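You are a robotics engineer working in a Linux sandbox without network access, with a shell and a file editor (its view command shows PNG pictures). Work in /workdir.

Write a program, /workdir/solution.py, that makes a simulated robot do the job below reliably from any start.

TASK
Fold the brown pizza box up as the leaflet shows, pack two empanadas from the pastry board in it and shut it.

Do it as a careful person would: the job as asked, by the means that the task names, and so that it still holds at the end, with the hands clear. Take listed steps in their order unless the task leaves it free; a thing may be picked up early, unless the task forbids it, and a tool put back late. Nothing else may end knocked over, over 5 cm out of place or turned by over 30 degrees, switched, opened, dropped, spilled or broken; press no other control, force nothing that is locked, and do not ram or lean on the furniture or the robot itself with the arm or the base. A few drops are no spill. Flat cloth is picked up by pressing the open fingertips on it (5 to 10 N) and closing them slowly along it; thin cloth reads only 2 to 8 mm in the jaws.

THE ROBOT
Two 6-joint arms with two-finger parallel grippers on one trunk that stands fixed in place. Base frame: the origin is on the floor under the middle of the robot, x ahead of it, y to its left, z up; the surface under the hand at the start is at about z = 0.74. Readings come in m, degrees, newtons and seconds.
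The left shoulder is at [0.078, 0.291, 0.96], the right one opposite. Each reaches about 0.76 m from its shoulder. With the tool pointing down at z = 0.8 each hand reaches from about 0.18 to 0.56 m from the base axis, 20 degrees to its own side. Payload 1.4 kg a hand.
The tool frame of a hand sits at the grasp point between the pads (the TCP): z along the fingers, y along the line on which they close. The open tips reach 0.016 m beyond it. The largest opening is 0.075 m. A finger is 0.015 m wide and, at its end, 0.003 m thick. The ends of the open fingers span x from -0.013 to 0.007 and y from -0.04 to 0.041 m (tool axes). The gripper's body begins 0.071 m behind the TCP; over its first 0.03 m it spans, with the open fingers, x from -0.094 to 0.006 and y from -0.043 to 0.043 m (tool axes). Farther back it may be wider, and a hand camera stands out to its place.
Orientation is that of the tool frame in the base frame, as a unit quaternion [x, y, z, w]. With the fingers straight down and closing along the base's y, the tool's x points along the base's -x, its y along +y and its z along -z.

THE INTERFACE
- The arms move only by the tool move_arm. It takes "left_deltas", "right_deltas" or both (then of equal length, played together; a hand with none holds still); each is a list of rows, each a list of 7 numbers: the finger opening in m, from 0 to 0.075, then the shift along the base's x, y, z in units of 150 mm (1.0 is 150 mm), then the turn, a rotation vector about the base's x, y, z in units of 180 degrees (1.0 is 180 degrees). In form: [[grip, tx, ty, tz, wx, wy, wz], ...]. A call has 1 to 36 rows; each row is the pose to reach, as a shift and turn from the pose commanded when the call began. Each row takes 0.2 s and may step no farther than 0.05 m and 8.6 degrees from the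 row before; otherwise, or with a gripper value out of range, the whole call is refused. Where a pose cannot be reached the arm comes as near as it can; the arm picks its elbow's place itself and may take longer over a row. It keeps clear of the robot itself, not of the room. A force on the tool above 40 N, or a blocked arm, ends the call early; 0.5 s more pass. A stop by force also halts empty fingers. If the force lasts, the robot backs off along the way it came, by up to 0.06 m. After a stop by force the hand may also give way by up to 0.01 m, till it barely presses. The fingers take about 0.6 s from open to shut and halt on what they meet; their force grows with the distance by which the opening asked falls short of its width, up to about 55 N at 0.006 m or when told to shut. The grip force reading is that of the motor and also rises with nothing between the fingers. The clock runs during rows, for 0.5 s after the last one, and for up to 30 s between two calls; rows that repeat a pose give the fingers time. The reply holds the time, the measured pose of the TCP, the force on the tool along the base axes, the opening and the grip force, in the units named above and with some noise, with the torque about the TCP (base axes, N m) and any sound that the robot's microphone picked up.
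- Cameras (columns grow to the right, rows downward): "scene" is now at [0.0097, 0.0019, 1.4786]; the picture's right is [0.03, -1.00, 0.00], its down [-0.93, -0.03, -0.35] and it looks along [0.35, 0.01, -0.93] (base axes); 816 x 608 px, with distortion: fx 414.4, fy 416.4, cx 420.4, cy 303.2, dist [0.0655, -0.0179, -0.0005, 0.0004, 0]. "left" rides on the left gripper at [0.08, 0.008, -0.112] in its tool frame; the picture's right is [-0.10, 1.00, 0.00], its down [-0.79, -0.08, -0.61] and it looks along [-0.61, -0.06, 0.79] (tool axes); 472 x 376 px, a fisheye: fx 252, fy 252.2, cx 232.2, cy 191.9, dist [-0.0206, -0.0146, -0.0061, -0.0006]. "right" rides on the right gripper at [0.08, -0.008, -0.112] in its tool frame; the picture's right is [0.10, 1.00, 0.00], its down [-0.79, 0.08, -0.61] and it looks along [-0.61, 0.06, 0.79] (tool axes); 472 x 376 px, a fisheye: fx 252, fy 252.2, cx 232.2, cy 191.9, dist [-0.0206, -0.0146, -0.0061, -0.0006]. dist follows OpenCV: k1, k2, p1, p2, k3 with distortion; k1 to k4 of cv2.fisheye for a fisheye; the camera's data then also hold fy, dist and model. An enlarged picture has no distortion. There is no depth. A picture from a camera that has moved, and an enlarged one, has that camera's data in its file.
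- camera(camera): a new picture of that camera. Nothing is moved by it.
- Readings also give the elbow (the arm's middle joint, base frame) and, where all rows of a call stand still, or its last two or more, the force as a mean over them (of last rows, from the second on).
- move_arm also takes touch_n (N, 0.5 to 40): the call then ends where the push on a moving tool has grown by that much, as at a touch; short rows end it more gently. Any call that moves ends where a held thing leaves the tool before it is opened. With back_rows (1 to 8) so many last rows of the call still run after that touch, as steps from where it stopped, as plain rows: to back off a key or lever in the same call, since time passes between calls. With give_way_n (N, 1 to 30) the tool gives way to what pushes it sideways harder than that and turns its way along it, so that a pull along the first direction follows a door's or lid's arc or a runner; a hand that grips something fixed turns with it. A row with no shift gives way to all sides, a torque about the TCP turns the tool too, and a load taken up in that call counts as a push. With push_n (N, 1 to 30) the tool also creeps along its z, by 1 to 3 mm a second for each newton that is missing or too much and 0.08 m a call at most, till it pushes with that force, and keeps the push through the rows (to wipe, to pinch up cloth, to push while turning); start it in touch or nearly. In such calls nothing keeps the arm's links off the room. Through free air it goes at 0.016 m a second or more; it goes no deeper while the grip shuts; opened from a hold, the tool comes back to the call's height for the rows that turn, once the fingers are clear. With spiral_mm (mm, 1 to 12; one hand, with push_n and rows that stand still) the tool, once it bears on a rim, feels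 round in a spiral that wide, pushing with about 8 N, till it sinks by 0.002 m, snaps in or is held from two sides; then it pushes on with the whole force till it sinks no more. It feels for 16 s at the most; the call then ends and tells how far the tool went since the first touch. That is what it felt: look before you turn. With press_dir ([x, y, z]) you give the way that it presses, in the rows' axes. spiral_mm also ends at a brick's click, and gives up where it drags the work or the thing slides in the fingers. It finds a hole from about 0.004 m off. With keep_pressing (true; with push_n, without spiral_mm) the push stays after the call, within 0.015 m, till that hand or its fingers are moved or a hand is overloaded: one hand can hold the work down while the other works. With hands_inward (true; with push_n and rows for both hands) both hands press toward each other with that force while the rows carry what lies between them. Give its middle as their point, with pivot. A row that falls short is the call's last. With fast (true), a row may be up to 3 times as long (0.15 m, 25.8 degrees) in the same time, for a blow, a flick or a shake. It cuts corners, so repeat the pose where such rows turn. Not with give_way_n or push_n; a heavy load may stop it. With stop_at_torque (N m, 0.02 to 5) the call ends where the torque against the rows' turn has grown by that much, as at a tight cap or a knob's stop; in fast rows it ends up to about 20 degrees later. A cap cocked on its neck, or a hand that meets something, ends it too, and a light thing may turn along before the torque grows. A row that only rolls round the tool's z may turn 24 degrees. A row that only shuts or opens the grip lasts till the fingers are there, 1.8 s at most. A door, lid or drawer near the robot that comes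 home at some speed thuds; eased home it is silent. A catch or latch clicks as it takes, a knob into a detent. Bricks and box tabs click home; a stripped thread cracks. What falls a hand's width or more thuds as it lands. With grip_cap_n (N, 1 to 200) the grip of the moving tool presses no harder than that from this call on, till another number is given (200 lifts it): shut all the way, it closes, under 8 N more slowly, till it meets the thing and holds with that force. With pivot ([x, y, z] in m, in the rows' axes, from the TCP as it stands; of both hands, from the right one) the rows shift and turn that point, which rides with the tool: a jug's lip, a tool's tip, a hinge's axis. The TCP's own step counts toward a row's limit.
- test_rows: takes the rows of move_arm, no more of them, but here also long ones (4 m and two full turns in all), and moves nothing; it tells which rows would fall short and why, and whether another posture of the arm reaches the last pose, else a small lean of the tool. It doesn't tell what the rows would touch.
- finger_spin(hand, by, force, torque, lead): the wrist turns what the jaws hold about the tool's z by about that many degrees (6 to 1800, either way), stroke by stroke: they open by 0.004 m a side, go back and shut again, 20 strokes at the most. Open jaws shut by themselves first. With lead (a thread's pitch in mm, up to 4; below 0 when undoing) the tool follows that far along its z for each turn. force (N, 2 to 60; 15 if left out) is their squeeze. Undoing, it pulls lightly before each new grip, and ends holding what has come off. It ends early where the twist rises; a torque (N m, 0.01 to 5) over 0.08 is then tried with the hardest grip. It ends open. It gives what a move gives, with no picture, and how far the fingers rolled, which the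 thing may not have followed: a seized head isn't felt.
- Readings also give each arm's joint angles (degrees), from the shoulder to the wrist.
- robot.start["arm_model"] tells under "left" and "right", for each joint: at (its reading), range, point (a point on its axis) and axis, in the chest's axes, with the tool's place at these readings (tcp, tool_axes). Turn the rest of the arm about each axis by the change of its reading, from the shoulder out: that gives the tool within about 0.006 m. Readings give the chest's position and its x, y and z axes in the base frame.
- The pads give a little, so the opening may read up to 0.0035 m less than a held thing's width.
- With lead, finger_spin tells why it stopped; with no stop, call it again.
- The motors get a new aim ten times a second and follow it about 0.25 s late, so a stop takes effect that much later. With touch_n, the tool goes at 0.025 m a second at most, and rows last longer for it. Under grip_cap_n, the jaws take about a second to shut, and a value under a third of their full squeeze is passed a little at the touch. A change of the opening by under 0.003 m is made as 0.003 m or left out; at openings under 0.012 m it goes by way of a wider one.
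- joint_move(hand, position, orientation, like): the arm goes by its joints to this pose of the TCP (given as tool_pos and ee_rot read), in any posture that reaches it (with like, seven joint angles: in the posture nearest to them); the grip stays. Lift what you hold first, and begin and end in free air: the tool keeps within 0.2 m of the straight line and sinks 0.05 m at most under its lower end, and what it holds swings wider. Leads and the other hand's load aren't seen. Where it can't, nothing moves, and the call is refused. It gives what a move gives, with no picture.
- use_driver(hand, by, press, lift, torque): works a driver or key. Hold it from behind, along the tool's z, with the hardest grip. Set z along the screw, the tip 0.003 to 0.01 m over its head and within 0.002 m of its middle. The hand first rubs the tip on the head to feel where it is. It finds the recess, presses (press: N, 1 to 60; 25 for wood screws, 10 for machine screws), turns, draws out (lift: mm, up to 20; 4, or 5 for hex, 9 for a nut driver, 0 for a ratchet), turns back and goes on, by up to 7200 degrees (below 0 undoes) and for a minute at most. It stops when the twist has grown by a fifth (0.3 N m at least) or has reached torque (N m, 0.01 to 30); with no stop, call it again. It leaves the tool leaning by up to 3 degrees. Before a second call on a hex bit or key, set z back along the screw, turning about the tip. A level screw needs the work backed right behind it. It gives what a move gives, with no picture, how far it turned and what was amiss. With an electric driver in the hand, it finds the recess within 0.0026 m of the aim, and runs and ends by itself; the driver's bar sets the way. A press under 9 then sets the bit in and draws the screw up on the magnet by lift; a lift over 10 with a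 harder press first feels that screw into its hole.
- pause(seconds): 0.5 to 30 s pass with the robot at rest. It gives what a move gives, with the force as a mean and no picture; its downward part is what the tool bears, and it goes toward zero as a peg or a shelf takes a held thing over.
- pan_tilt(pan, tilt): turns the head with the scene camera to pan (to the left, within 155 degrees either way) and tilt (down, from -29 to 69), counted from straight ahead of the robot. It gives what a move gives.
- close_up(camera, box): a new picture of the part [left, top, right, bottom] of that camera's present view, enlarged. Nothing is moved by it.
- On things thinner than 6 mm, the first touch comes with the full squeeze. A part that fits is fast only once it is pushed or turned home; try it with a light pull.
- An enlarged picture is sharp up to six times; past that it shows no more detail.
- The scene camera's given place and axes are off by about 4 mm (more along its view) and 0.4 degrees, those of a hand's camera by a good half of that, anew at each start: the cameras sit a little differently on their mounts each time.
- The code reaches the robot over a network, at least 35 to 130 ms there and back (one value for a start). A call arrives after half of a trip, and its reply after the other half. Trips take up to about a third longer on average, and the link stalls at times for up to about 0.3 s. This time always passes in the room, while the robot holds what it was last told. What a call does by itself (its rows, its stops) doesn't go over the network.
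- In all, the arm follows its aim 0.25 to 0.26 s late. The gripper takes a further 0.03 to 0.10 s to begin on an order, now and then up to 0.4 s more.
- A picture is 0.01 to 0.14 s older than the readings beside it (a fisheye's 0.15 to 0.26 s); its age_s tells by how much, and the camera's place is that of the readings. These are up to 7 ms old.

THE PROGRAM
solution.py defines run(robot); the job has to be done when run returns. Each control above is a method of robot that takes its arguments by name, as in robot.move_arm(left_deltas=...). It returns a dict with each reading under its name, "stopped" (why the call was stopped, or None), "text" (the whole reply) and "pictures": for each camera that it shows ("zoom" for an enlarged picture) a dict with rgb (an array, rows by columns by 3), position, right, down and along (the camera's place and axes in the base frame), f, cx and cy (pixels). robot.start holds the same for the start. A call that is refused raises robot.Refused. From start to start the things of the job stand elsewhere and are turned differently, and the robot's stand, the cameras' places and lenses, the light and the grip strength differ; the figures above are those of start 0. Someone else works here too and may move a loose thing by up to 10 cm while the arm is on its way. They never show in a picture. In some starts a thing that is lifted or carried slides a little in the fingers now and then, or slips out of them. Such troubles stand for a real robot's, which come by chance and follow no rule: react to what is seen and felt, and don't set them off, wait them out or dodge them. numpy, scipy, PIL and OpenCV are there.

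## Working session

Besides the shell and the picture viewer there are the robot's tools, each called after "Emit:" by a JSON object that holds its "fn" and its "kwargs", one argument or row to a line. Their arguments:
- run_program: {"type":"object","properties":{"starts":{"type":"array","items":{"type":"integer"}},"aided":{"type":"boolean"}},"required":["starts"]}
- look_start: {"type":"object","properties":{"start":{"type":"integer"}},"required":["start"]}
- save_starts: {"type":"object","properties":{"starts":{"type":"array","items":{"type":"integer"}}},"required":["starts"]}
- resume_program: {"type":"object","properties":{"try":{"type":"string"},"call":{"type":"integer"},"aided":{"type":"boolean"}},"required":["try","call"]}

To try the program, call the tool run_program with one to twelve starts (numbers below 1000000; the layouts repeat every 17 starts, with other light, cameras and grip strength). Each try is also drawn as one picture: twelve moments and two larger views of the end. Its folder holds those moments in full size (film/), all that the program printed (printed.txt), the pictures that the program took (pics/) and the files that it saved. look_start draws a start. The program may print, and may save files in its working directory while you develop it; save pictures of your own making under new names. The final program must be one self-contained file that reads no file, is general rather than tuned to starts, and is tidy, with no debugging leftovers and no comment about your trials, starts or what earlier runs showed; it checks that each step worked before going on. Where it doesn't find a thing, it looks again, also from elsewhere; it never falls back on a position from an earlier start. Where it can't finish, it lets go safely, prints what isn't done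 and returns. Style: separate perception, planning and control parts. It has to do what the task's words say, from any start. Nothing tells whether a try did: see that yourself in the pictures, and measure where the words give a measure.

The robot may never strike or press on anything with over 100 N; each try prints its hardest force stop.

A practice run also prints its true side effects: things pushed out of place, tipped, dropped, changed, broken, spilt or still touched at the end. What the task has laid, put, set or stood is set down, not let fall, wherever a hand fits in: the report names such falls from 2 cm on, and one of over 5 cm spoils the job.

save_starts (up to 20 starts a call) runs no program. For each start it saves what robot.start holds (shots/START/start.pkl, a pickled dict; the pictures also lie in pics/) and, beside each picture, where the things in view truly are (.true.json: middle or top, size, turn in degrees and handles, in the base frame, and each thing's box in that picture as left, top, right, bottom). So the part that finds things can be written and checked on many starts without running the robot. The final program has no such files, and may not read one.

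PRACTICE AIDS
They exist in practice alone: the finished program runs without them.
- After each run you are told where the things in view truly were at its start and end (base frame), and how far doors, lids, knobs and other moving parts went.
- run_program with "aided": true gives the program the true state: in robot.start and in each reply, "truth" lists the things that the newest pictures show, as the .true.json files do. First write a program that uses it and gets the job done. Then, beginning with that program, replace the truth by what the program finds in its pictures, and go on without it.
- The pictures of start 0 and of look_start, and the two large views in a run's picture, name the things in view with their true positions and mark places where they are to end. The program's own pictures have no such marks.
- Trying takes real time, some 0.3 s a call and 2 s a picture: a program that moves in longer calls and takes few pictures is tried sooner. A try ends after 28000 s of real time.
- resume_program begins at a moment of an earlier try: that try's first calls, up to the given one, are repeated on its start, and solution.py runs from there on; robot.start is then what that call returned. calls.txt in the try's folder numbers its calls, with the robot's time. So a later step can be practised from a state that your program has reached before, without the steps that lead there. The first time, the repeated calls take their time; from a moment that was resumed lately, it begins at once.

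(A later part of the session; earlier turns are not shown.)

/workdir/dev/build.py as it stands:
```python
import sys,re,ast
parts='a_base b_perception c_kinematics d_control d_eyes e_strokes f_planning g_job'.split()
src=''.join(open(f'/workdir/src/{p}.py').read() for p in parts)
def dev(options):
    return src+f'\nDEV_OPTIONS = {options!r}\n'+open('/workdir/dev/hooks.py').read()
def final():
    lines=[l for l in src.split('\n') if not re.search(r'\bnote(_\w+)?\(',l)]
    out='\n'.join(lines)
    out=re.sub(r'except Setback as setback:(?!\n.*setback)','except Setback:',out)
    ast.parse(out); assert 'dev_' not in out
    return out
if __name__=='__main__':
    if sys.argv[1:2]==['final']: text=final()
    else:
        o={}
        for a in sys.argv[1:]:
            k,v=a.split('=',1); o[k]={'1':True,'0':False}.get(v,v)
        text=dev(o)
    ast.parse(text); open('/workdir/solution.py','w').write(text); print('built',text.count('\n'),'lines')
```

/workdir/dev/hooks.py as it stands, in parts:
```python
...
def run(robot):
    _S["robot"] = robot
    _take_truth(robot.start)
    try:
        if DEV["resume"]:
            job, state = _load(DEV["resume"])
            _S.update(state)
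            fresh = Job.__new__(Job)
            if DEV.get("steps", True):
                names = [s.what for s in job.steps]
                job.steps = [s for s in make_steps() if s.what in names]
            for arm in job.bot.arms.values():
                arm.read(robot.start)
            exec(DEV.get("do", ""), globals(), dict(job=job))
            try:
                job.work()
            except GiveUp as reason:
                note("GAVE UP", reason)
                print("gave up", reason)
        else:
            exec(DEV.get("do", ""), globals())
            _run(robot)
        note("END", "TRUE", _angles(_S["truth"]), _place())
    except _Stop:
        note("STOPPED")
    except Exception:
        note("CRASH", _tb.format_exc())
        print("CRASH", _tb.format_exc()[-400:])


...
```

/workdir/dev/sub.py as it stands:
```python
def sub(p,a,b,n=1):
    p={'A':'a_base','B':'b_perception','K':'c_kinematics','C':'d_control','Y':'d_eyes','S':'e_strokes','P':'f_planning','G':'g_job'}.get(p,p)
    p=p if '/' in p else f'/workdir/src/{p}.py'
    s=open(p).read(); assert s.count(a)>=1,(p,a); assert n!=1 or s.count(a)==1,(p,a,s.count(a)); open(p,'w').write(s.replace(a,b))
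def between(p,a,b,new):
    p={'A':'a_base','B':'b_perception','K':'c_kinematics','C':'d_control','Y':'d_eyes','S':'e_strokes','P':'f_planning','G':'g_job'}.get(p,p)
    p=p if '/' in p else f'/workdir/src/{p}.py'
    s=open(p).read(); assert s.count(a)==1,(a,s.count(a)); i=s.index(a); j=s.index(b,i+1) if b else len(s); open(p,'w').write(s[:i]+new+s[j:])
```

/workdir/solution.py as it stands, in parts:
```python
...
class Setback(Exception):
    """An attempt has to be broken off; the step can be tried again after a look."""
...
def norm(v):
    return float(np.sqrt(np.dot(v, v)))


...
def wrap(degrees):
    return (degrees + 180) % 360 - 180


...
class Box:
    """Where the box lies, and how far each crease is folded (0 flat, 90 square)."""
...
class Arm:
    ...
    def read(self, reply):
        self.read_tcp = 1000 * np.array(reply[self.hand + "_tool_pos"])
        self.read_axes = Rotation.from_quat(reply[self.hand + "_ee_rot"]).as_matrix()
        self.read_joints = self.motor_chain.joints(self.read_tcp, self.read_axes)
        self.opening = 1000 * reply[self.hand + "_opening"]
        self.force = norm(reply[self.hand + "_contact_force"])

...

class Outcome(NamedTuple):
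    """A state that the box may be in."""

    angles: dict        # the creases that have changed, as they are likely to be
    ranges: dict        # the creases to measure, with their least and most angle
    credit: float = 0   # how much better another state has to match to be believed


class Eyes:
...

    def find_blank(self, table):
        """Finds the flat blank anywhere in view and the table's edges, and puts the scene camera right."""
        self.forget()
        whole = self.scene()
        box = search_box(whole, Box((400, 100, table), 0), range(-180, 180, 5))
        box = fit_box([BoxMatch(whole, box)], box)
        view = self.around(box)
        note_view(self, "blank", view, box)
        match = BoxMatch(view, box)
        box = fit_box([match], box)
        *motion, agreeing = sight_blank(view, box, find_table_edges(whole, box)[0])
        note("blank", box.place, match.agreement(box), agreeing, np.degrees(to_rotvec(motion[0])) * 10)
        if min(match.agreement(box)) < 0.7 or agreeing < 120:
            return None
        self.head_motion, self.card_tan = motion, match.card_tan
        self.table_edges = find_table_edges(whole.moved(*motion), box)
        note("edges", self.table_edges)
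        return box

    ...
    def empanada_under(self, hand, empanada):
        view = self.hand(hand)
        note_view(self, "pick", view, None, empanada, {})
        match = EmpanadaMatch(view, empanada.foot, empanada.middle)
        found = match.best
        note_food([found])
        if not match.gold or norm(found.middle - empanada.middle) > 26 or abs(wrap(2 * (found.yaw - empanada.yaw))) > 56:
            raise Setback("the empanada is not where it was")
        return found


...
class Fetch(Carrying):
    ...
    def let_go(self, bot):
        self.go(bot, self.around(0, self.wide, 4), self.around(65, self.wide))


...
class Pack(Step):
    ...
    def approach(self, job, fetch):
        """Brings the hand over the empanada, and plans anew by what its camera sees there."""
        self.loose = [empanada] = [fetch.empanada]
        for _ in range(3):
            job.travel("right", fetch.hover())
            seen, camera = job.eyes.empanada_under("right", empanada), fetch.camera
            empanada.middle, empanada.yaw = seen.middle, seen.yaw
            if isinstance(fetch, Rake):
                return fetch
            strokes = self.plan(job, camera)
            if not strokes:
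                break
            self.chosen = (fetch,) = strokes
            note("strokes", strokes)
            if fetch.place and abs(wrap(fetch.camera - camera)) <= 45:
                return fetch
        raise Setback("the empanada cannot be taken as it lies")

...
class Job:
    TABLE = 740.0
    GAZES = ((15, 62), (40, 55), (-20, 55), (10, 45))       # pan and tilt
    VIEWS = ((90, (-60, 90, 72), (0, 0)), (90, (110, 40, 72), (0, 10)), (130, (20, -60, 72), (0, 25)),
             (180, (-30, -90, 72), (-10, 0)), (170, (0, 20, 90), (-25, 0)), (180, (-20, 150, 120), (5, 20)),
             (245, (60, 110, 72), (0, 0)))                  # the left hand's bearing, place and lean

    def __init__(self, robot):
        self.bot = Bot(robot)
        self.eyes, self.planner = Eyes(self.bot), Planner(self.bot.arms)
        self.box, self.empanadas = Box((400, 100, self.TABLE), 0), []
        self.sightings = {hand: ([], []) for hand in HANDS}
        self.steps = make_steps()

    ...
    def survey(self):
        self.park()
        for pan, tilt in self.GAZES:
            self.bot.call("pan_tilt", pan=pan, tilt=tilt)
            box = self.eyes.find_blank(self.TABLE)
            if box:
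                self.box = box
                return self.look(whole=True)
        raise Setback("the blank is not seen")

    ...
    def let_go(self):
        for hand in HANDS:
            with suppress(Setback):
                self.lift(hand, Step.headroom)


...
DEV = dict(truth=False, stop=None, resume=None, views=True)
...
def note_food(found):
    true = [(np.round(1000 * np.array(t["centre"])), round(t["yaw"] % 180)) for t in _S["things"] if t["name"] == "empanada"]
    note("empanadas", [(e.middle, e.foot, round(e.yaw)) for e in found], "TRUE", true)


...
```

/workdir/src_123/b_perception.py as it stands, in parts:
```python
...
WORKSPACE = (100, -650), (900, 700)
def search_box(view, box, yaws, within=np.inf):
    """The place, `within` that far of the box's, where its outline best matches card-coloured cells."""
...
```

Emit:
{"fn": "resume_program", "kwargs": {
  "try": "123_start175",
  "call": 917,
  "aided": true
}}

```text
start 175: the program ran to its end; ended at 1242 s after 54 calls; force stops 0; side effects: none; picture: runs/124_start175/film.png
truly, at the start (base frame, m): brown pizza box middle [0.465, 0.065, 0.741], turned -13.0 degrees; empanada middle [0.547, -0.222, 0.769], turned -75.0 degrees; brown pizza box inside top [0.466, 0.067, 0.743], turned -13.0 degrees; empanada middle [0.639, -0.206, 0.769], turned -87.0 degrees; ring nut middle [0.41, -0.49, 0.75], turned 180.0 degrees; new sieve middle [0.51, -0.46, 0.786], turned -90.0 degrees; brown pizza box left lid wing middle [0.418, 0.275, 0.741], turned to 0.0 degrees (shut 90.0, open 0.0); brown pizza box lid flap middle [0.529, 0.338, 0.741], turned to 0.0 degrees (shut 90.0, open 0.0); brown pizza box left back ear middle [0.387, 0.184, 0.741], turned to 0.0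 degrees (shut 90.0, open 0.0); scrap tray middle [0.51, -0.8, 0.755], turned -90.0 degrees; brown pizza box lid middle [0.509, 0.252, 0.741], turned to 0.0 degrees (shut 90.0, open 0.0); rusty sieve middle [0.62, -0.38, 0.786], turned -90.0 degrees; brown pizza box back wall middle [0.488, 0.161, 0.741], turned to -0.0 degrees (shut 90.0, open 0.0); brown pizza box left side middle [0.365, 0.089, 0.741], turned to 0.0 degrees (shut 90.0, open 0.0)
truly, at the end (base frame, m): brown pizza box middle [0.445, 0.083, 0.741], turned -9.0 degrees; empanada middle [0.473, 0.083, 0.758], turned 73.0 degrees; brown pizza box inside top [0.446, 0.085, 0.743], turned -9.0 degrees; empanada middle [0.411, 0.089, 0.758], turned -99.0 degrees; ring nut middle [0.41, -0.49, 0.75], turned 180.0 degrees; brown pizza box left lid wing middle [0.396, 0.258, 0.821], turned to 89.9 degrees (shut 90.0, open 0.0); brown pizza box lid flap middle [0.484, 0.314, 0.863], turned to 40.6 degrees (shut 90.0, open 0.0); new sieve middle [0.51, -0.46, 0.786], turned -90.0 degrees; brown pizza box lid middle [0.473, 0.252, 0.806], turned to -0.1 degrees (shut 90.0, open 0.0); brown pizza box left back ear middle [0.401, 0.165, 0.763], turned to 90.0 degrees (shut 90.0, open 0.0); brown pizza box right lid wing middle [0.548, 0.233, 0.821], turned to 91.2 degrees (shut 90.0, open 0.0); brown pizza box back wall middle [0.461, 0.176, 0.754], turned to 34.5 degrees (shut 90.0, open 0.0); rusty sieve middle [0.62, -0.38, 0.786], turned -90.0 degrees; brown pizza box left side middle [0.364, 0.097, 0.763], turned to 88.6 degrees (shut 90.0, open 0.0)
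truly, parts that move: brown pizza box left lid wing turns from 90 (shut) to 0 (open) degrees: 0 at the start, 0 to 172 on the way, 89.9 at the end; brown pizza box lid flap turns from 90 (shut) to 0 (open) degrees: 0 at the start, 0 to 95.6 on the way, 40.6 at the end; brown pizza box left back ear turns from 90 (shut) to 0 (open) degrees: 0 at the start, -38.8 to 172 on the way, 90 at the end; brown pizza box lid turns from 90 (shut) to 0 (open) degrees: 0 at the start, -1.5 to 6.3 on the way, -0.1 at the end; brown pizza box back wall turns from 90 (shut) to 0 (open) degrees: -0 at the start, -0.7 to 90.6 on the way, 34.5 at the end; brown pizza box left side turns from 90 (shut) to 0 (open) degrees: 0 at the start, 0 to 149.9 on the way, 88.6 at the end; brown pizza box right lid wing turns from 90 (shut) to 0 (open) degrees: 0 at the start, 0 to 172 on the way, 91.2 at the end; brown pizza box right back ear turns from 90 (shut) to 0 (open) degrees: 0 at the start, -31.6 to 172 on the way, 89.3 at the end
```

```bash
cd /workdir && grep "strokes\|SETB\|empanadas \[" runs/124_start175/log.txt | sed 's/  */ /g' | cut -c1-190; python3 dev/build.py final && sed -n '1,/^# Perception/p' solution.py
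```

```text
917 1181s strokes (Rake(right, -171, [-44.4 -7.1]),)
920 1186s empanadas [(([ 634., -201.]), (754.0), 270)] TRUE [(([474., 83., 758.]), 74), (([ 639., -206., 769.]), 93)]
920 1186s SETBACK pack two empanadas the empanada is not where it was
924 1190s empanadas [(([477.3, 89. ]), (743.0), 74), (([ 648.5, -199. ]), (754.0), 274)] TRUE [(([474., 83., 758.]), 74), (([ 639., -206., 769.]), 93)]
924 1190s strokes (Rake(right, -171, [-38.5 -6.4]),)
927 1194s empanadas [(([ 637.5, -198. ]), (754.0), 278)] TRUE [(([474., 83., 758.]), 74), (([ 639., -206., 769.]), 93)]
939 1208s empanadas [(([477.3, 89. ]), (743.0), 74), (([ 593.5, -207.5]), (754.0), 272)] TRUE [(([474., 83., 758.]), 74), (([ 583., -214., 769.]), 92)]
939 1208s strokes (Fetch(right, 272, [ -5.2 -24.2]),)
942 1212s empanadas [(([ 588. , -209.5]), (754.0), 272)] TRUE [(([474., 83., 758.]), 74), (([ 583., -214., 769.]), 92)]
942 1212s strokes (Fetch(right, 272, [ -5.2 -24.2]),)
971 1242s empanadas [(([477.3, 89. ]), (743.0), 74), (([415.3, 97.6]), (743.0), 270)] TRUE [(([473., 83., 758.]), 73), (([411., 89., 758.]), 81)]
built 2817 lines
"""Folds a pizza box from its flat blank, packs two empanadas in it and shuts it.

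Lengths are in millimetres, forces in newtons and angles in degrees; only the arms'
joints are in radians. Places on the box are (u, v, z): from the middle of its floor,
v toward the lid, u across, z above the table. With the lid on the robot's left, the
"far" parts are at +u and the "near" ones at -u.

Parts: the box's shape, perception, the arms' kinematics, planning, control, the job.
"""
import copy
import itertools
from contextlib import suppress
from dataclasses import dataclass, field, replace
from functools import cached_property, lru_cache
from math import acos, asin, atan2, cos, sin
from typing import NamedTuple

import cv2
import numpy as np
from scipy.optimize import least_squares
from scipy.spatial import cKDTree
from scipy.spatial.transform import Rotation

X, Y, Z = np.eye(3)
DOWN = np.diag([-1.0, 1.0, -1.0])
HANDS = ("left", "right")


class Setback(Exception):
    """An attempt has to be broken off; the step can be tried again after a look."""


class NoWay(Setback):
    """A move is not possible; nothing has moved."""


class WingCaught(Setback):
    """The lid does not go down."""


class GiveUp(Exception):
    """The job cannot be finished."""


def cos_sin(degrees):
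    return np.cos(np.radians(degrees)), np.sin(np.radians(degrees))


def cross(a, b):
    return np.array([a[1] * b[2] - a[2] * b[1], a[2] * b[0] - a[0] * b[2], a[0] * b[1] - a[1] * b[0]])


def norm(v):
    return float(np.sqrt(np.dot(v, v)))


def from_rotvec(vector):
    return cv2.Rodrigues(np.asarray(vector, float))[0]


def to_rotvec(matrix):
    return Rotation.from_matrix(matrix).as_rotvec()


def turn(axis, degrees):
    return from_rotvec(np.asarray(axis, float) * np.radians(degrees) / max(norm(axis), 1e-12))


def wrap(degrees):
    return (degrees + 180) % 360 - 180


def other(hand):
    return HANDS[hand == "left"]


# ---------------------------------------------------------------------------------------
# The box's shape
# ---------------------------------------------------------------------------------------

CARD = 3.0
HALF_U, HALF_V = 81.5, 76.5     # the floor, to its creases
SIDE_V = 73.5                   # the sides end here, and the ears begin
WALL = 43.1                     # a wall, from crease to crease
WALL_TOP = 6.6
LID_U, LID_LENGTH = 77.3, 142.9
SIDES = {"near": -1, "far": 1}


class Panel:
    """A convex piece of the flat blank that hangs on its parent along its first edge."""

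    def __init__(self, parent, corners):
        self.parent = parent
        flat = np.array(corners, float)
        edges = np.roll(flat, -1, axis=0) - flat
        normals = edges[:, ::-1] * [1, -1] / np.linalg.norm(edges, axis=1)[:, None]
        self.normals = normals * np.sign(((flat - flat.mean(0)) * normals).sum(1))[:, None]
        self.offsets = (flat * self.normals).sum(1)
        self.corners = np.c_[flat, np.full(len(flat), CARD / 2)]
        self.hinge = self.corners[:2].mean(0)
        self.outward = np.r_[-self.normals[0], 0]
        self.length = ((self.corners - self.hinge) @ self.outward).max()


def _panels():
    def strip(v0, half0, v1, half1):
        return [(-half0, v0), (half0, v0), (half1, v1), (-half1, v1)]

    panels = {
        "floor": Panel(None, strip(-HALF_V, HALF_U, HALF_V, HALF_U)),
        "front wall": Panel("floor", strip(-HALF_V, 83, -119.7, 83)),
        "wall top": Panel("front wall", strip(-119.7, 79, -126.3, 78.6)),
        "inner wall": Panel("wall top", strip(-126.3, 78.6, -168.6, 75.9)),
        "back wall": Panel("floor", strip(HALF_V, 82.5, 119.6, 82.5)),
        "lid": Panel("back wall", strip(119.6, LID_U, 262.5, LID_U)),
        "flap": Panel("lid", strip(262.5, 72.3, 296.3, 60.4)),
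    }
    for name, sign in SIDES.items():
        for part, parent, corners in (
            ("side", "floor", [(HALF_U, -SIDE_V), (HALF_U, SIDE_V), (124.7, SIDE_V), (124.7, -SIDE_V)]),
            ("front ear", name + " side",
             [(84.3, -SIDE_V), (122.4, -SIDE_V), (122.4, -109.5), (112.6, -129.2), (84.3, -129.2)]),
            ("back ear", name + " side",
             [(84.3, SIDE_V), (122.4, SIDE_V), (122.4, 103.4), (112.6, 123.2), (84.3, 123.2)]),
            ("wing", "lid", [(LID_U, 125.5), (LID_U, 254.8), (112, 241.5), (112, 164.2), (105.5, 149.8),
                             (98.5, 139.3), (91.3, 131.3), (84.5, 127.3)]),
        ):
            panels[f"{name} {part}"] = Panel(parent, [(sign * u, v) for u, v in corners])
    return panels


PANELS = _panels()

# One half of the flat blank's outer edge, in runs without a slit.
OUTLINE = (
    [(0, -167.6), (27.1, -167.6), (29.2, -170.6), (60.4, -170.6), (62.3, -167.6), (75.9, -167.6), (79, -119.7)],
    [(84.3, -120), (84.3, -129.2), (112.6, -129.2), (122.4, -109.5), (122.4, -73.6), (124.7, -73.6),
     (124.7, 73.6), (122.4, 73.6), (122.4, 103.4), (112.6, 123.2), (84.3, 123.2)],
    [(84.5, 127.3), (91.3, 131.3), (98.5, 139.3), (105.5, 149.8), (112, 164.2), (112, 241.5), (77.3, 254.8),
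     (77.3, 262.5), (72.3, 262.5), (60.4, 296.3), (0, 296.3)],
)


class Box:
    """Where the box lies, and how far each crease is folded (0 flat, 90 square)."""

    def __init__(self, origin, yaw, angles=None):
        self.origin = np.array(origin, float)
        self.yaw = float(yaw)
        self.axes = turn(Z, yaw)
        self.angles = {**dict.fromkeys(PANELS, 0.0), **(angles or {})}
        self._frames = None

    def placed(self, x, y, yaw):
        return Box((x, y, self.origin[2]), yaw, self.angles)

    def folded(self, angles):
        return Box(self.origin, self.yaw, {**self.angles, **angles})

    @property
    def place(self):
        return np.array([*self.origin[:2], self.yaw])

    @property
    def swing(self):
        return self.angles["back wall"] + self.angles["lid"]

    def way_to(self, goal):
        """About how far the card has to move to lie like the goal."""
        return norm((goal.place - self.place) * (1, 1, 2.5))

    def point(self, local):
        return self.origin + np.asarray(local, float) @ self.axes.T

    def local(self, point):
        return (np.asarray(point) - self.origin) @ self.axes

    def holds(self, xy):
        return bool(np.all(np.abs(self.local([*xy, 0])[:2]) < (HALF_U, HALF_V)))

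    def frames(self):
        """For each panel the rotation and shift that take it from the flat blank into the room."""
        if self._frames is None:
            self._frames = {"floor": (self.axes, self.origin)}
            for name, panel in PANELS.items():
                if panel.parent:
                    rotation, shift = self._frames[panel.parent]
                    fold = turn(cross(panel.outward, Z), self.angles[name])
                    self._frames[name] = (rotation @ fold, shift + rotation @ (panel.hinge - fold @ panel.hinge))
        return self._frames

    def corners(self):
        return {name: PANELS[name].corners @ r.T + t for name, (r, t) in self.frames().items()}

    def distance(self, points, ignore=()):
        """About how near the points come to the card."""
        nearest = np.inf
        for name, (rotation, shift) in self.frames().items():
            if name not in ignore and len(points):
                flat = (points - shift) @ rotation
                beside = (flat[:, :2] @ PANELS[name].normals.T - PANELS[name].offsets).max(1)
                nearest = min(nearest, np.hypot(np.maximum(beside, 0), flat[:, 2] - CARD / 2).min() - CARD / 2)
        return nearest


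# ---------------------------------------------------------------------------------------
# Perception
```

```bash
cd /workdir && cat > /tmp/p.py <<'EOF'
exec(open('/workdir/dev/sub.py').read())
sub('Y','''        found = match.best
        note_food([found])
        if not match.gold or norm(found.middle - empanada.middle) > 26 or abs(wrap(2 * (found.yaw - empanada.yaw))) > 56:
            raise Setback("the empanada is not where it was")
        return found
''','''        note_food([match.best])
        if not match.gold:
            raise Setback("the empanada is not where it was")
        return match.best
''')
sub('G','''        """Brings the hand over the empanada, and plans anew by what its camera sees there."""''','''        """Brings the hand over the empanada, and plans anew by what its camera sees there till two looks agree."""''')
sub('G','''            empanada.middle, empanada.yaw = seen.middle, seen.yaw
            if isinstance(fetch, Rake):
''','''            agrees = norm(seen.middle - empanada.middle) <= 26 and abs(wrap(2 * (seen.yaw - empanada.yaw))) <= 56
            empanada.middle, empanada.yaw = seen.middle, seen.yaw
            if agrees and isinstance(fetch, Rake):
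''')
sub('G','''            if fetch.place and abs(wrap(fetch.camera - camera)) <= 45:''','''            if agrees and fetch.place and abs(wrap(fetch.camera - camera)) <= 45:''')
EOF
python3 /tmp/p.py && python3 dev/build.py final && cat > dev/lint.py <<'EOF'
import ast,re,collections,tokenize,io
s=open('/workdir/solution.py').read(); t=ast.parse(s)
words=collections.Counter(tok.string for tok in tokenize.generate_tokens(io.StringIO(s).readline) if tok.type==tokenize.NAME)
allw=collections.Counter(re.findall(r'\w+',s))
for n in ast.walk(t):
    if isinstance(n,(ast.FunctionDef,ast.ClassDef)) and allw[n.name]<2 and n.name!='run': print('unused def',n.name,n.lineno)
    if isinstance(n,(ast.Import,ast.ImportFrom)):
        for a in n.names:
            if words[a.asname or a.name]<2: print('unused import',a.name)
    if isinstance(n,ast.FunctionDef):
        loads={m.id for m in ast.walk(n) if isinstance(m,ast.Name) and isinstance(m.ctx,ast.Load)}
        stores={m.id for m in ast.walk(n) if isinstance(m,ast.Name) and isinstance(m.ctx,ast.Store)}|{m.name for m in ast.walk(n) if isinstance(m,ast.ExceptHandler) and m.name}
        for v in stores-loads-{'_'}: print('unused local',n.name,v,n.lineno)
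        for a in n.args.args:
            if a.arg not in loads|{'self'}: print('unused arg',n.name,a.arg,n.lineno)
attrs_l={m.attr for m in ast.walk(t) if isinstance(m,ast.Attribute) and isinstance(m.ctx,ast.Load)}|{m.id for m in ast.walk(t) if isinstance(m,ast.Name) and isinstance(m.ctx,ast.Load)}
for m in ast.walk(t):
    if isinstance(m,ast.Attribute) and isinstance(m.ctx,ast.Store) and m.attr not in attrs_l: print('unused attr',m.attr,m.lineno)
    if isinstance(m,ast.Name) and isinstance(m.ctx,ast.Store) and m.id not in attrs_l and m.id!='_': print('unused name',m.id,m.lineno)
L=s.split('\n'); print('long',collections.Counter(len(l)//4*4 for l in L if len(l)>120))
for i,l in enumerate(L):
    if re.search(r'\bnote|truth|DEV|_S\b|open\(|print\(|trial|debug|layout|earlier|TODO',l): print(i+1,l)
    if l.rstrip()!=l: print('trailing',i+1)
print('blank runs',[s[:m.start()].count('\n') for m in re.finditer(r'\n\n\n\n',s)])
EOF
python3 dev/lint.py; grep -n "^# [A-Z]" solution.py; cat dev/build.py
```

```text
built 2817 lines
unused arg outcomes box 2284
unused arg outcomes box 2558
long Counter({120: 13, 124: 8, 128: 1})
404                     trial = np.clip(x + sign * move, low, high)
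405                     gain = score(trial) - value
408                     x, value = trial, value + gain
421                 trial = np.where(np.arange(len(x)) == i, angle, x)
422                 x, value = max((x, value), (trial, score(trial)), key=lambda pair: pair[1])
2817         print(f"Gave up: {reason}. Not done: {'; '.join(step.what for step in job.steps)}.")
blank runs []
78:# The box's shape
135:# One half of the flat blank's outer edge, in runs without a slit.
208:# Perception
686:# The arms' kinematics and shape
775:# In the tool's axes: the end of the shut fingers, one finger, and the rest of the hand.
836:# Control: soft arms that follow aims
1262:# Control: the strokes of one hand
2074:# Planning: how to hold the hands, how to get them there, and where the box has to lie
2263:# The job
import sys,re,ast
parts='a_base b_perception c_kinematics d_control d_eyes e_strokes f_planning g_job'.split()
src=''.join(open(f'/workdir/src/{p}.py').read() for p in parts)
def dev(options):
    return src+f'\nDEV_OPTIONS = {options!r}\n'+open('/workdir/dev/hooks.py').read()
def final():
    lines=[l for l in src.split('\n') if not re.search(r'\bnote(_\w+)?\(',l)]
    out='\n'.join(lines)
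    out=re.sub(r'except Setback as setback:(?!\n.*setback)','except Setback:',out)
    ast.parse(out); assert 'dev_' not in out
    return out
if __name__=='__main__':
    if sys.argv[1:2]==['final']: text=final()
    else:
        o={}
        for a in sys.argv[1:]:
            k,v=a.split('=',1); o[k]={'1':True,'0':False}.get(v,v)
        text=dev(o)
    ast.parse(text); open('/workdir/solution.py','w').write(text); print('built',text.count('\n'),'lines')
```

```bash
cd /workdir && cat src/f_planning.py && sed -n 1,209p src/g_job.py
```

```text
# ---------------------------------------------------------------------------------------
# Planning: how to hold the hands, how to get them there, and where the box has to lie
# ---------------------------------------------------------------------------------------

def stances(cameras, leans_u, leans_v):
    """All (camera, lean, cost); the first value of each list is the best one."""
    return [(camera, (u, v), abs(camera - cameras[0]) / 60 + np.hypot(u - leans_u[0], v - leans_v[0]) / 20)
            for camera in cameras for u in leans_u for v in leans_v if np.hypot(u, v) <= 46]


def level_stances(cameras, leans):
    """Stances that keep both fingertips at one height: they lean toward the camera's side, or away."""
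    return [(camera, lean * np.array(cos_sin(camera)), 0.3 * i + abs(lean - leans[0]) / 15)
            for i, camera in enumerate(cameras) for lean in leans]


def holders(hand, box, spots, force):
    sign = 1 if hand == "left" else -1
    cameras = (135, 90, 180, 240) if hand == "left" else (230, 120, 180, 270, 320)
    return [Hold(hand, box, camera, lean, cost + 0.3 * i, spot=spot, force=force) for i, spot in enumerate(spots)
            for camera, lean, cost in stances(cameras, (0, -20, 15), (10 * sign, 25 * sign))]


class Planner:
    """`spare` is 1 for wider margins: when planning ahead, for a box that may end up a little off, or when wary."""

    IDEAL = np.array([385, 90, 8])
    PLACES = np.array(list(itertools.product(range(250, 500, 15), range(-30, 241, 30), range(-25, 56, 10))))
    PARK = {"left": (260, 450, 980), "right": (260, -450, 980)}

    def __init__(self, arms):
        self.arms, self.surroundings = arms, None
        self.wary = False       # whether the last plan turned out to be too tight

    def shapes(self, stroke, spare):
        """The arm at each of the stroke's keys, as it will be and as it is commanded; None if one won't do."""
        arm, keys = self.arms[stroke.hand], stroke.keys()
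        aims, postures = [stroke.hover(), *keys] if type(stroke).hover is not Stroke.hover else keys, []
        for aim in aims:
            q = arm.chain.joints(aim.tcp, aim.axes)
            postures.append(q)
            if not (arm.allows(q, 4 + 2 * spare) and arm.allows(arm.pushing(q, aim.wrench), 2 + 2 * spare)):
                return None
        shapes = []
        for aim, q in zip(aims, postures):
            shape, asked = both = arm.shapes(q, aim.opening, aim.wrench)
            if (min(shape.trunk_gap + 8, asked.trunk_gap) < 8 * spare
                    or not self.surroundings.clear_of(shape.hand, 8 + 6 * spare, stroke.at_food)
                    or not self.surroundings.on_table(shape.hand, 5 * spare)
                    or (aim.box or stroke.box).distance(shape.above_tips, stroke.touches) < stroke.clearance):
                return None
            shapes.append(both)
        return shapes[-len(keys):]

    def choose(self, teams, spare=0):
        """The cheapest strokes, one for each role of a team, that reach and keep clear of everything."""
        spare = max(spare, self.wary)
        shapes = lru_cache(None)(lambda stroke: self.shapes(stroke, spare))
        teams = [team for team in teams if all(any(map(shapes, role)) for role in team)]
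        choices = sorted((strokes for team in teams for strokes in itertools.product(*team)),
                         key=lambda strokes: sum(stroke.cost for stroke in strokes))
        best, widest = None, 10 + 4 * spare
        for strokes in itertools.islice((strokes for strokes in choices if all(map(shapes, strokes))), 400):
            if len(strokes) == 1:
                return strokes
            first, second = map(shapes, strokes)
            gap = np.inf
            for a, b in reversed(list(itertools.zip_longest(first, second, fillvalue=second[-1]))):
                gap = min(gap, *(p.gap(q) for p, q in zip(a, b)))
                if gap < widest:
                    break
            if gap >= 18:
                return strokes
            if gap > widest:
                best, widest = strokes, gap
        return best

    def route(self, hand, aim, box):
        """Goals that take a hand, which is already clear of the box, to an aim."""
        arm, still = self.arms[hand], self.arms[other(hand)]
        still = still.shapes(*still.goal)
        start, end = arm.goal[0], arm.chain.joints(aim.tcp, aim.axes)
        if not arm.allows(end, 1.5):
            raise NoWay(f"the {hand} hand cannot reach")

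        def moved(q, up=0, swing=0, back=0):
            linkage = arm.chain.linkage(q + swing * np.radians(25 if hand == "left" else -25) * np.eye(6)[0])
            return np.clip(arm.chain.joints(linkage.tcp + up * Z - back * X, linkage.axes),
                           *(arm.chain.limits + [0.1, -0.1]).T + arm.offsets)

        def room(q):
            shape, asked = arm.shapes(q, max(aim.opening, arm.opening))
            return np.array([min(shape.gap(still[0]), asked.gap(still[1])) - 20, box.distance(shape.hand) - 15,
                             min(shape.trunk_gap + 8, asked.trunk_gap),
                             shape.hand[:, 2].min() - box.origin[2] - 55,
                             -9 * sum(not self.surroundings.clear_of(shape.hand, margin)
                                      for margin in (8, 4) if self.surroundings)])

        middle, needed, best = (start + end) / 2, np.minimum(np.minimum(room(start), room(end)), 0), (-np.inf, None)
        for vias in ([], [moved(middle, 70)], [moved(end, 60)], [moved(start, 80), moved(end, 80)], [moved(end, 0, 1)],
                     [moved(start, 0, 1), moved(end, 0, 1)], [moved(start, 80, 1), moved(end, 80, 1)],
                     [moved(start, 30, back=70)], [moved(end, 30, back=70)],
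                     [moved(start, 80, back=90), moved(end, 80)], [moved(start, 80), moved(end, 80, back=90)],
                     [moved(start, 150), moved(end, 150)], [moved(start, 150, 1), moved(end, 150)]):
            path = []
            for a, b in zip([start, *vias], [*vias, end]):
                length = norm(arm.chain.linkage(b).tcp - arm.chain.linkage(a).tcp)
                rows = 1 + int(max(length / 36, np.abs(b - a).max() / 0.11))
                path += [a + t * (b - a) for t in (easing(rows) if b is end else np.arange(1, rows + 1) / rows)]
            best = max(best, (min((room(q) - needed).min() for q in path), path), key=lambda pair: pair[0])
            if best[0] > -3:
                break
        note("route", hand, round(best[0]), len(best[1])) if best[0] <= -3 else None
        if best[0] < -10:
            raise NoWay(f"no free way for the {hand} hand")
        return [(q, aim.opening, NO_WRENCH) for q in best[1]]

    def lies_free(self, box, margin, overhang):
        """Whether the box's floor is on the known table, and all of the box clear of other things."""
        corners = box.corners()
        rim = np.vstack([np.linspace(c, np.roll(c, 1, 0), 8).reshape(-1, 3) for c in corners.values()])
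        return (self.surroundings.on_table(corners["floor"], margin - overhang)
                and self.surroundings.clear_of(rim, margin))

    def way(self, box, goal):
        """The strokes that move the box to the goal."""
        (x, y, yaw), (goal_x, goal_y, goal_yaw) = box.place, goal.place
        for via in ([], [box.placed(goal_x, goal_y, yaw)], [box.placed(x, y, goal_yaw)], [box.placed(x, goal_y, yaw)]):
            way = [box, *via, goal]
            if all(self.lies_free(box.placed(*a.place + t * (b.place - a.place)), 0, overhang=25)
                   for a, b in zip(way, way[1:]) for t in (0.25, 0.5, 0.75, 1)):
                strokes = self.choose(self.movers(box, way[1:]))
                if strokes:
                    return strokes
        return None

    def movers(self, box, way):
        """A wall that stands is a handle; else two hands press on panels that lie flat."""
        tows = []
        if box.angles["inner wall"] > 80:
            tows += [Tow("right", box, *stance, way=way, spot=(0, FrontWall.MIDDLE), touches=FrontWall.touches)
                     for stance in level_stances((180,), (10, 0, 22, 32))]
        for side, sign in SIDES.items():
            sag = 90 - box.angles[side + " side"]
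            if sag < 22:
                tows += [Tow(hand, box, camera, lean + (sign * sag, 0), cost + 1, way=way,
                             spot=(sign * (HALF_U + 0.4 * sag), 0), touches=(side + " side",))
                         for hand, cameras in zip(HANDS, ((90, 270), (270, 90)))
                         for camera, lean, cost in level_stances(cameras, (0, 12, 25, -10))]
        teams = [(tows,)]
        for i, spots in enumerate([(170, -145), (170, -98), (98, -98), (160, -30), (35, -98), (200, 20)]):
            if (spots[0] < HALF_V or box.angles["back wall"] < 6) and (spots[1] > -HALF_V or box.angles["front wall"] < 6):
                teams.append([[Drag(hand, box, camera, lean, cost + 3 + i / 3, way=way, spot=(0, v), partner=(0, partner),
                                    shoulder=self.arms[hand].chain.base)
                               for camera, lean, cost in stances(180 - sign * np.array([90, 45, 0]), (0, 15),
                                                                 sign * np.array([15, 30]))]
                              for hand, sign, v, partner in zip(HANDS, (1, -1), spots, spots[::-1])])
        return teams

    def relocation(self, box, needs):
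        """The strokes that bring the box to where the longest run of the coming needs can be met.

        A need is a function that gives the teams for a box, and the creases' angles at that time.
        """
        weights = np.array([1, 0.7, 2.5])
        costs = (np.linalg.norm((self.PLACES - self.IDEAL) * weights, axis=1)
                 + 0.4 * np.linalg.norm((self.PLACES - box.place) * weights, axis=1))
        for spare, overhang, shortest in ((1, 0, 10), (0, 25, 10), (0, 25, 0)):
            best, most, patience = None, 0, 120
            for place in self.PLACES[np.argsort(costs)]:
                goal = box.placed(*place)

                def met(index):
                    teams, angles = needs[index]
                    state = goal.folded(angles)
                    return self.lies_free(state, 8 + 6 * spare, overhang) and self.choose(teams(state), spare)

                if box.way_to(goal) < shortest or not self.lies_free(goal, 8, overhang):
                    continue
                strokes = all(map(met, range(most, -1, -1))) and self.way(box, goal)
                if strokes:
                    best, most = strokes, next((i for i in range(most + 1, len(needs)) if not met(i)), len(needs))
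                patience -= bool(best)
                if most == len(needs) or not patience:
                    break
            if best:
                note("relocation", best, best[0].way[-1].place, "spare", spare, "serves", most, "of", len(needs))
                return best
        return None


# ---------------------------------------------------------------------------------------
# The job
# ---------------------------------------------------------------------------------------

class Step:
    """A part of the job: when it is done, which strokes may do it, and what they should leave.

    `teams` gives alternatives; each is a list of strokes for the working hand, and maybe one for the other.
    """

    tries, needed = 6, True
    result = {}         # the creases as the step should leave them
    watch = {}          # the creases to measure after each attempt, with their least and most angle
    stages = ({},)      # the states in which it calls for different strokes
    headroom = 80       # how high a hand has to rise to be clear of the box

    def __init__(self):
        self.upset = None       # what broke the last attempt off
        self.chosen = ()        # its strokes
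        self.carried = []       # the kinds of stroke that were carried through since the last setback
        self.failed = []        # the stances of attempts that came to nothing

    def outcomes(self, box):
        return [Outcome({}, self.watch), Outcome(self.result, self.watch)]

    def weigh(self, strokes):
        for stroke in strokes:
            stroke.cost += self.failed.count(stroke.stance)
        return strokes

    def choose(self, job):
        return job.planner.choose([list(map(self.weigh, team)) for team in self.teams(job.box)])

    def perform(self, job, stroke, holder=None):
        if holder:
            job.bring(holder)
            holder.run(job.bot)
        job.bring(stroke)
        stroke.run(job.bot)
        self.review(job, stroke)

    def review(self, job, stroke):
        job.park(stroke.hand, box=job.box.folded(self.result))
        job.look(self.outcomes(job.box))

    def progress(self, box):
        return sum(box.angles[name] for name in self.watch)

    def lies_too_flat(self, angle, least, ample):
        """Whether an edge needs a first lift before fingers can get under it; after a miss it is lifted amply."""
        missed = self.upset or self.carried[-1:] not in ([], [FirstLift])
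        return angle < (ample if missed else least) and self.carried[-2:] != [FirstLift] * 2


def pinches(kind, box, panel, asides, hands=HANDS, leans=(0, 10, -8, 20)):
    along_u = PANELS[panel].outward[0] == 0
    cameras = {"left": (180,) if along_u else (90, 270), "right": (180,) if along_u else (270, 90)}
    return [([kind(hand, box, camera, lean, cost + i / 4 + (hand != hands[0]) / 2, panel=panel, aside=aside)
              for hand in hands for i, aside in enumerate(asides)
              for camera, lean, cost in level_stances(cameras[hand], leans)],)]


class RaiseSide(Step):
    tries = 16

    def __init__(self, side):
        super().__init__()
        self.what, self.sign, self.panel = f"raise the {side} side", SIDES[side], side + " side"
        ears = [f"{side} {end} ear" for end in ("front", "back")]
        self.result = {self.panel: 86, **dict.fromkeys(ears, -20)}
        self.watch = {self.panel: (0, 95), **dict.fromkeys(ears, (-50, 0))}
        self.stages = ({self.panel: 0}, {self.panel: 12})

    def done(self, job):
        return job.box.angles[self.panel] >= (84 if self.carried.count(Sweep) < 2 else 79)

    def teams(self, box):
        if self.lies_too_flat(box.angles[self.panel], 5, 20):
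            return pinches(FirstLift, box, self.panel, (0, 20, -20))
        teams = []
        for hand, way, cameras in (("left", 1, (90, 270, 135, 225, 180)), ("right", -1, (270, 90, 225, 135, 180))):
            sweeps = [Sweep(hand, box, camera, lean, cost + i / 2 + (way < 0) / 2, panel=self.panel, aside=way * aside)
                      for i, aside in enumerate((10, 40))
                      for camera, lean, cost in stances(cameras if self.sign > 0 else cameras[:2],
                                                        (0, 6 * self.sign), (0, 15 * way, 30 * way))]
            spots = [(-u * self.sign, -way * v) for v in (15, 40) for u in (0, 20, 35)]
            teams.append((sweeps, holders(other(hand), box, spots, 22)))
        return teams


class FoldEar(Step):
    def __init__(self, side, end):
        super().__init__()
        self.what, self.side, self.end = f"fold the {side} {end} ear in", side, end
        self.ear = f"{side} {end} ear"
        self.result, self.watch = {self.ear: 87}, {self.ear: (-50, 100), side + " side": (55, 95)}

    def done(self, job):
        return job.box.angles[self.ear] >= 72

    def teams(self, box):
        way, teams = 1 if self.end == "back" else -1, []
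        bearings = ((180 + 90 * way, 0), (180 + 70 * way, 0), (180 + 55 * way, 0), (180, 55), (180 - 20 * way, 50))
        for hand, outward in (("left", 1), ("right", -1)):
            folds = [EarFold(hand, box, camera, lean, cost + i / 4 + (outward != way), side=self.side, end=self.end,
                             swivel=swivel) for i, (bearing, swivel) in enumerate(bearings)
                     for camera, lean, cost in stances((bearing,), (0, -9, 6), np.array([0, 12, 22, -8]) * outward)]
            spots = [(0, -95 * way)] if outward == way else [(-u * SIDES[self.side], 100 * way) for u in (45, 62)]
            teams.append((folds, holders(other(hand), box, spots, 20)))
        return teams


class StraightenSide(Step):
    tries, needed = 2, False

    def __init__(self, side):
        super().__init__()
        self.what, self.sign, self.panel = f"straighten the {side} side", SIDES[side], side + " side"
        self.result, self.watch, self.stages = {self.panel: 86}, {self.panel: (55, 95)}, ({self.panel: 72},)

    def done(self, job):
        return job.box.angles[self.panel] >= 82

    def teams(self, box):
        return [([Straighten(hand, box, *stance, panel=self.panel, aside=35 * way)
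                  for stance in stances(cameras, (14 * self.sign, 5 * self.sign), (0, 15 * way, 30 * way))],
                 holders(other(hand), box, [(0, -95 * way)], 20))
                for hand, way, cameras in (("right", -1, (270, 125, 235, 180)), ("left", 1, (90, 235, 125, 180)))]


class CloseFront(Step):
    what, tries, headroom = "fold the front wall over and click its tabs in", 18, 110
    result = {"front wall": 89.5, "wall top": 87, "inner wall": 92.5, "near side": 89.5, "far side": 89.5,
              **{f"{side} {end} ear": 88 for side in SIDES for end in ("front", "back")}}
    watch = {"front wall": (0, 95), "wall top": (0, 100), "inner wall": (0, 115)}
    stages = ({}, {"inner wall": 10})

    def done(self, job):
        """Without a click, the wall has to stay doubled and upright after it has been pressed home twice."""
        wall = job.box.angles["front wall"]
        seated = job.bot.clicks > 0 or (self.carried.count(FrontWall) >= 2 and wall > 85)
        return seated and wall > 80 and self.progress(job.box) > 245

    def choose(self, job):
        """How far a wall that stands up is curled shows only from behind it."""
        wall = job.box.angles["front wall"]
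        if self.progress(job.box) > 40 and wall < 80:
            job.park()
            if job.peer("left", 90, (0, 20, 90), (0, 10)):
                job.box = job.glance("left", {**self.watch, "front wall": (max(wall - 8, 0), wall + 8)})
        return super().choose(job)

    def teams(self, box):
        if self.lies_too_flat(self.progress(box), 4.5, 15):
            return pinches(FirstLift, box, "inner wall", (0, -15), ("right",), (20, 27, 10, 0))
        rolls = [FrontWall("right", box, *stance) for stance in level_stances((180,), (12, 0, 25))]
        return [(rolls, holders("left", box, [(0, 50), (0, 35), (0, 95)], 22))]


class BendFlap(Step):
    """The flap is left springy: pressing on the front wall from inside, it is what keeps the lid shut."""

    tries = 16

    def __init__(self, panel, enough):
        super().__init__()
        self.what, self.panel, self.enough = f"bend the lid's {panel} up", panel, enough
        self.result, self.watch = {panel: enough + 6}, {panel: (0, 100)}
        self.stages = ({panel: 0}, {panel: 25})

    def done(self, job):
        return job.box.angles[self.panel] >= self.enough

    def teams(self, box):
        kind = FirstLift if box.angles[self.panel] < 13 else Curl
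        return pinches(kind, box, self.panel, (0, -15) if self.panel == "flap" else (10, 20))

    def outcomes(self, box):
        """Seen from the head, the flap looks alike at two angles; but one stroke bends it only so far."""
        if self.panel != "flap":
            return super().outcomes(box)
        likely = np.clip(1.5 * box.angles["flap"] + 4, 18, 90)
        ranges = {"flap": (0, likely + 6)}
        return [Outcome({}, ranges), Outcome({"flap": likely}, ranges)]

    def review(self, job, stroke):
        """Seen from the head, the far wing looks flatter than it is."""
        super().review(job, stroke)
        if self.panel == "far wing" and job.box.angles[self.panel] < 25:
            job.box = job.box.folded({self.panel: 1.25 * job.box.angles[self.panel]})


class CreaseBackWall(Step):
    what, headroom = "crease the back wall", 190
    result, watch = {"back wall": 34}, {"back wall": (0, 70), "lid": (0, 50)}

    def done(self, job):
        return job.box.angles["back wall"] >= 20

    def teams(self, box):
        lifts = [RaiseLid("left", box, camera, lean, cost + (side == "far"), side=side) for side, sign in SIDES.items()
                 for camera, lean, cost in stances((90,), (-1.5 * sign,), (0, 7))]
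        holds = [Hold("right", box, *stance, spot=spot, force=15) for spot in ((0, -18), (18, -15))
                 for stance in stances((180, 215), (0, -15), (-25, -35))]
        return [(lifts, holds)]
```

```bash
cd /workdir && sed -n '/^def search_box/,/^class BoxMatch/p' src/b_perception.py && cat > /tmp/p.py <<'EOF'
exec(open('/workdir/dev/sub.py').read())
sub('P','''    IDEAL = np.array([385, 90, 8])
''','''    IDEAL = np.array([385, 90, 8])      # the x, y and yaw at which the box is best within both arms' reach
''')
sub('Y','''

class Outcome(NamedTuple):''','''

# ---------------------------------------------------------------------------------------
# Perception: taking the pictures
# ---------------------------------------------------------------------------------------

class Outcome(NamedTuple):''')
sub('B','# Perception\n','# Perception: what a picture shows\n')
sub('G','''    except GiveUp as reason:
        job.let_go()
''','''    except Exception as reason:     # whatever has stopped the job, the hands must not be left pressing or gripping
        job.let_go()
''')
sub('Y','''    def find_blank(self, table):''','''    def find_blank(self, blank):''')
sub('Y','''search_box(whole, Box((400, 100, table), 0), range''','''search_box(whole, blank, range''')
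sub('G','''self.eyes.find_blank(self.TABLE)''','''self.eyes.find_blank(self.BLANK)''')
sub('G','''Box((400, 100, self.TABLE), 0), []''','''self.BLANK, []''')
sub('G','''    TABLE = 740.0
''','''    TABLE = 740.0
    BLANK = Box((*np.mean(WORKSPACE, 0), TABLE), 0)         # the shape to search for
''')
EOF
python3 /tmp/p.py; sed -i "s/parts='a_base b_perception c_kinematics d_control d_eyes e_strokes f_planning g_job'/parts='a_base b_perception d_eyes c_kinematics f_planning d_control e_strokes g_job'/" dev/build.py; grep -n "find_blank\|GiveUp" dev/hooks.py dev/dry2.py | cut -c1-170; python3 dev/build.py final; python3 dev/lint.py; awk 'length>122 {print NR": "$0}' solution.py
```

```text
def search_box(view, box, yaws, within=np.inf):
    """The place, `within` that far of the box's, where its outline best matches card-coloured cells."""
    top = TopView(view, box.origin[2] + CARD, *WORKSPACE, cell=4)
    colour, too_far = tan(top.rgb), np.linalg.norm(top.xy - box.origin[:2], axis=2) > within
    votes = card_votes(colour, view.card_tan or np.percentile(colour[top.seen], 93), top.seen)
    reach, best = 340, (-np.inf, box)
    patch = TopView(view, top.height, box.origin[:2] - reach, box.origin[:2] + reach + 1, top.cell)
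    for yaw in yaws:
        inside = patch.shadow(box.placed(*box.origin[:2], yaw))
        template = 2.0 * inside - cv2.dilate(inside, disc(4))
        match = cv2.filter2D(votes, -1, template.astype(np.float32), borderType=cv2.BORDER_CONSTANT)
        _, score, _, (column, row) = cv2.minMaxLoc(match, np.uint8(~too_far))
        if score > best[0]:
            best = (score, box.placed(*top.xy[row, column], yaw))
    return best[1]


class BoxMatch:
dev/hooks.py:180:            except GiveUp as reason:
dev/dry2.py:52:    E.find_blank=fb
built 2822 lines
unused arg outcomes box 2288
unused arg outcomes box 2562
long Counter({120: 13, 124: 8, 128: 1})
404                     trial = np.clip(x + sign * move, low, high)
405                     gain = score(trial) - value
408                     x, value = trial, value + gain
421                 trial = np.where(np.arange(len(x)) == i, angle, x)
422                 x, value = max((x, value), (trial, score(trial)), key=lambda pair: pair[1])
2822         print(f"Gave up: {reason}. Not done: {'; '.join(step.what for step in job.steps)}.")
blank runs []
724:         view.hide([self.SHELF, *self.drawings] + [solid for arm in self.bot.arms.values() for solid in arm.shape.solids()], 3)
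1111:             if (spots[0] < HALF_V or box.angles["back wall"] < 6) and (spots[1] > -HALF_V or box.angles["front wall"] < 6):
1553:         aim = Stroke(self.hand, box, self.camera, lean, 0).at((*self.spot, self.level + up), force=force @ box.axes, rows=rows)
1570:         return [self.on(self.box, 72), *(self.on(box, force=self.force(*leg)) for leg in zip(way, way[1:]) for box in leg),
1586:         bot.move({drag.hand: [drag.on(box, 20), drag.on(box, rows=3), drag.on(box, force=-13 * Z, rows=3)] for drag in both})
1592:         bot.move({drag.hand: [drag.on(box, force=-6 * Z, rows=3), drag.on(box, 1, rows=2), drag.on(box, 72)] for drag in both})
1681:         self.go(bot, self.pressing(inset, CARD, -2.5, WIDEST, 2), self.pressing(inset, CARD, -2.5, WIDEST, 3, 12, share=5),
1694:             aims.append(self.pressing(inset, CARD, roll, self.opening_for(inset, angle, roll), 1, force, SHUT, pull=self.PULL))
1902:         return self.at((0, self.MIDDLE + 5, z), opening + 0.5 * roll, self.INNER, (0, -1.5, -press), rows, (0, roll), SHUT,
1913:         return self.at((0, -HALF_V - WALL * c - 2 - off, WALL * s + up), opening, -self.INNER, (0, push, 0), rows, (0, roll))
2242:             bot.move({self.hand: [self.on(v + slid(), z, force, 4)], lid.hand: [lid.holding(swing, press, 0.55 * force, 4)]})
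2713:                 self.empanadas += [e for e in self.eyes.empanadas(self.eyes.hand(hand), self.box, self.planner.surroundings)
2720:         fresh = [sighting for view in self.VIEWS if self.peer(hand, *view) for sighting in self.eyes.sight_hand(hand, self.box)]
```

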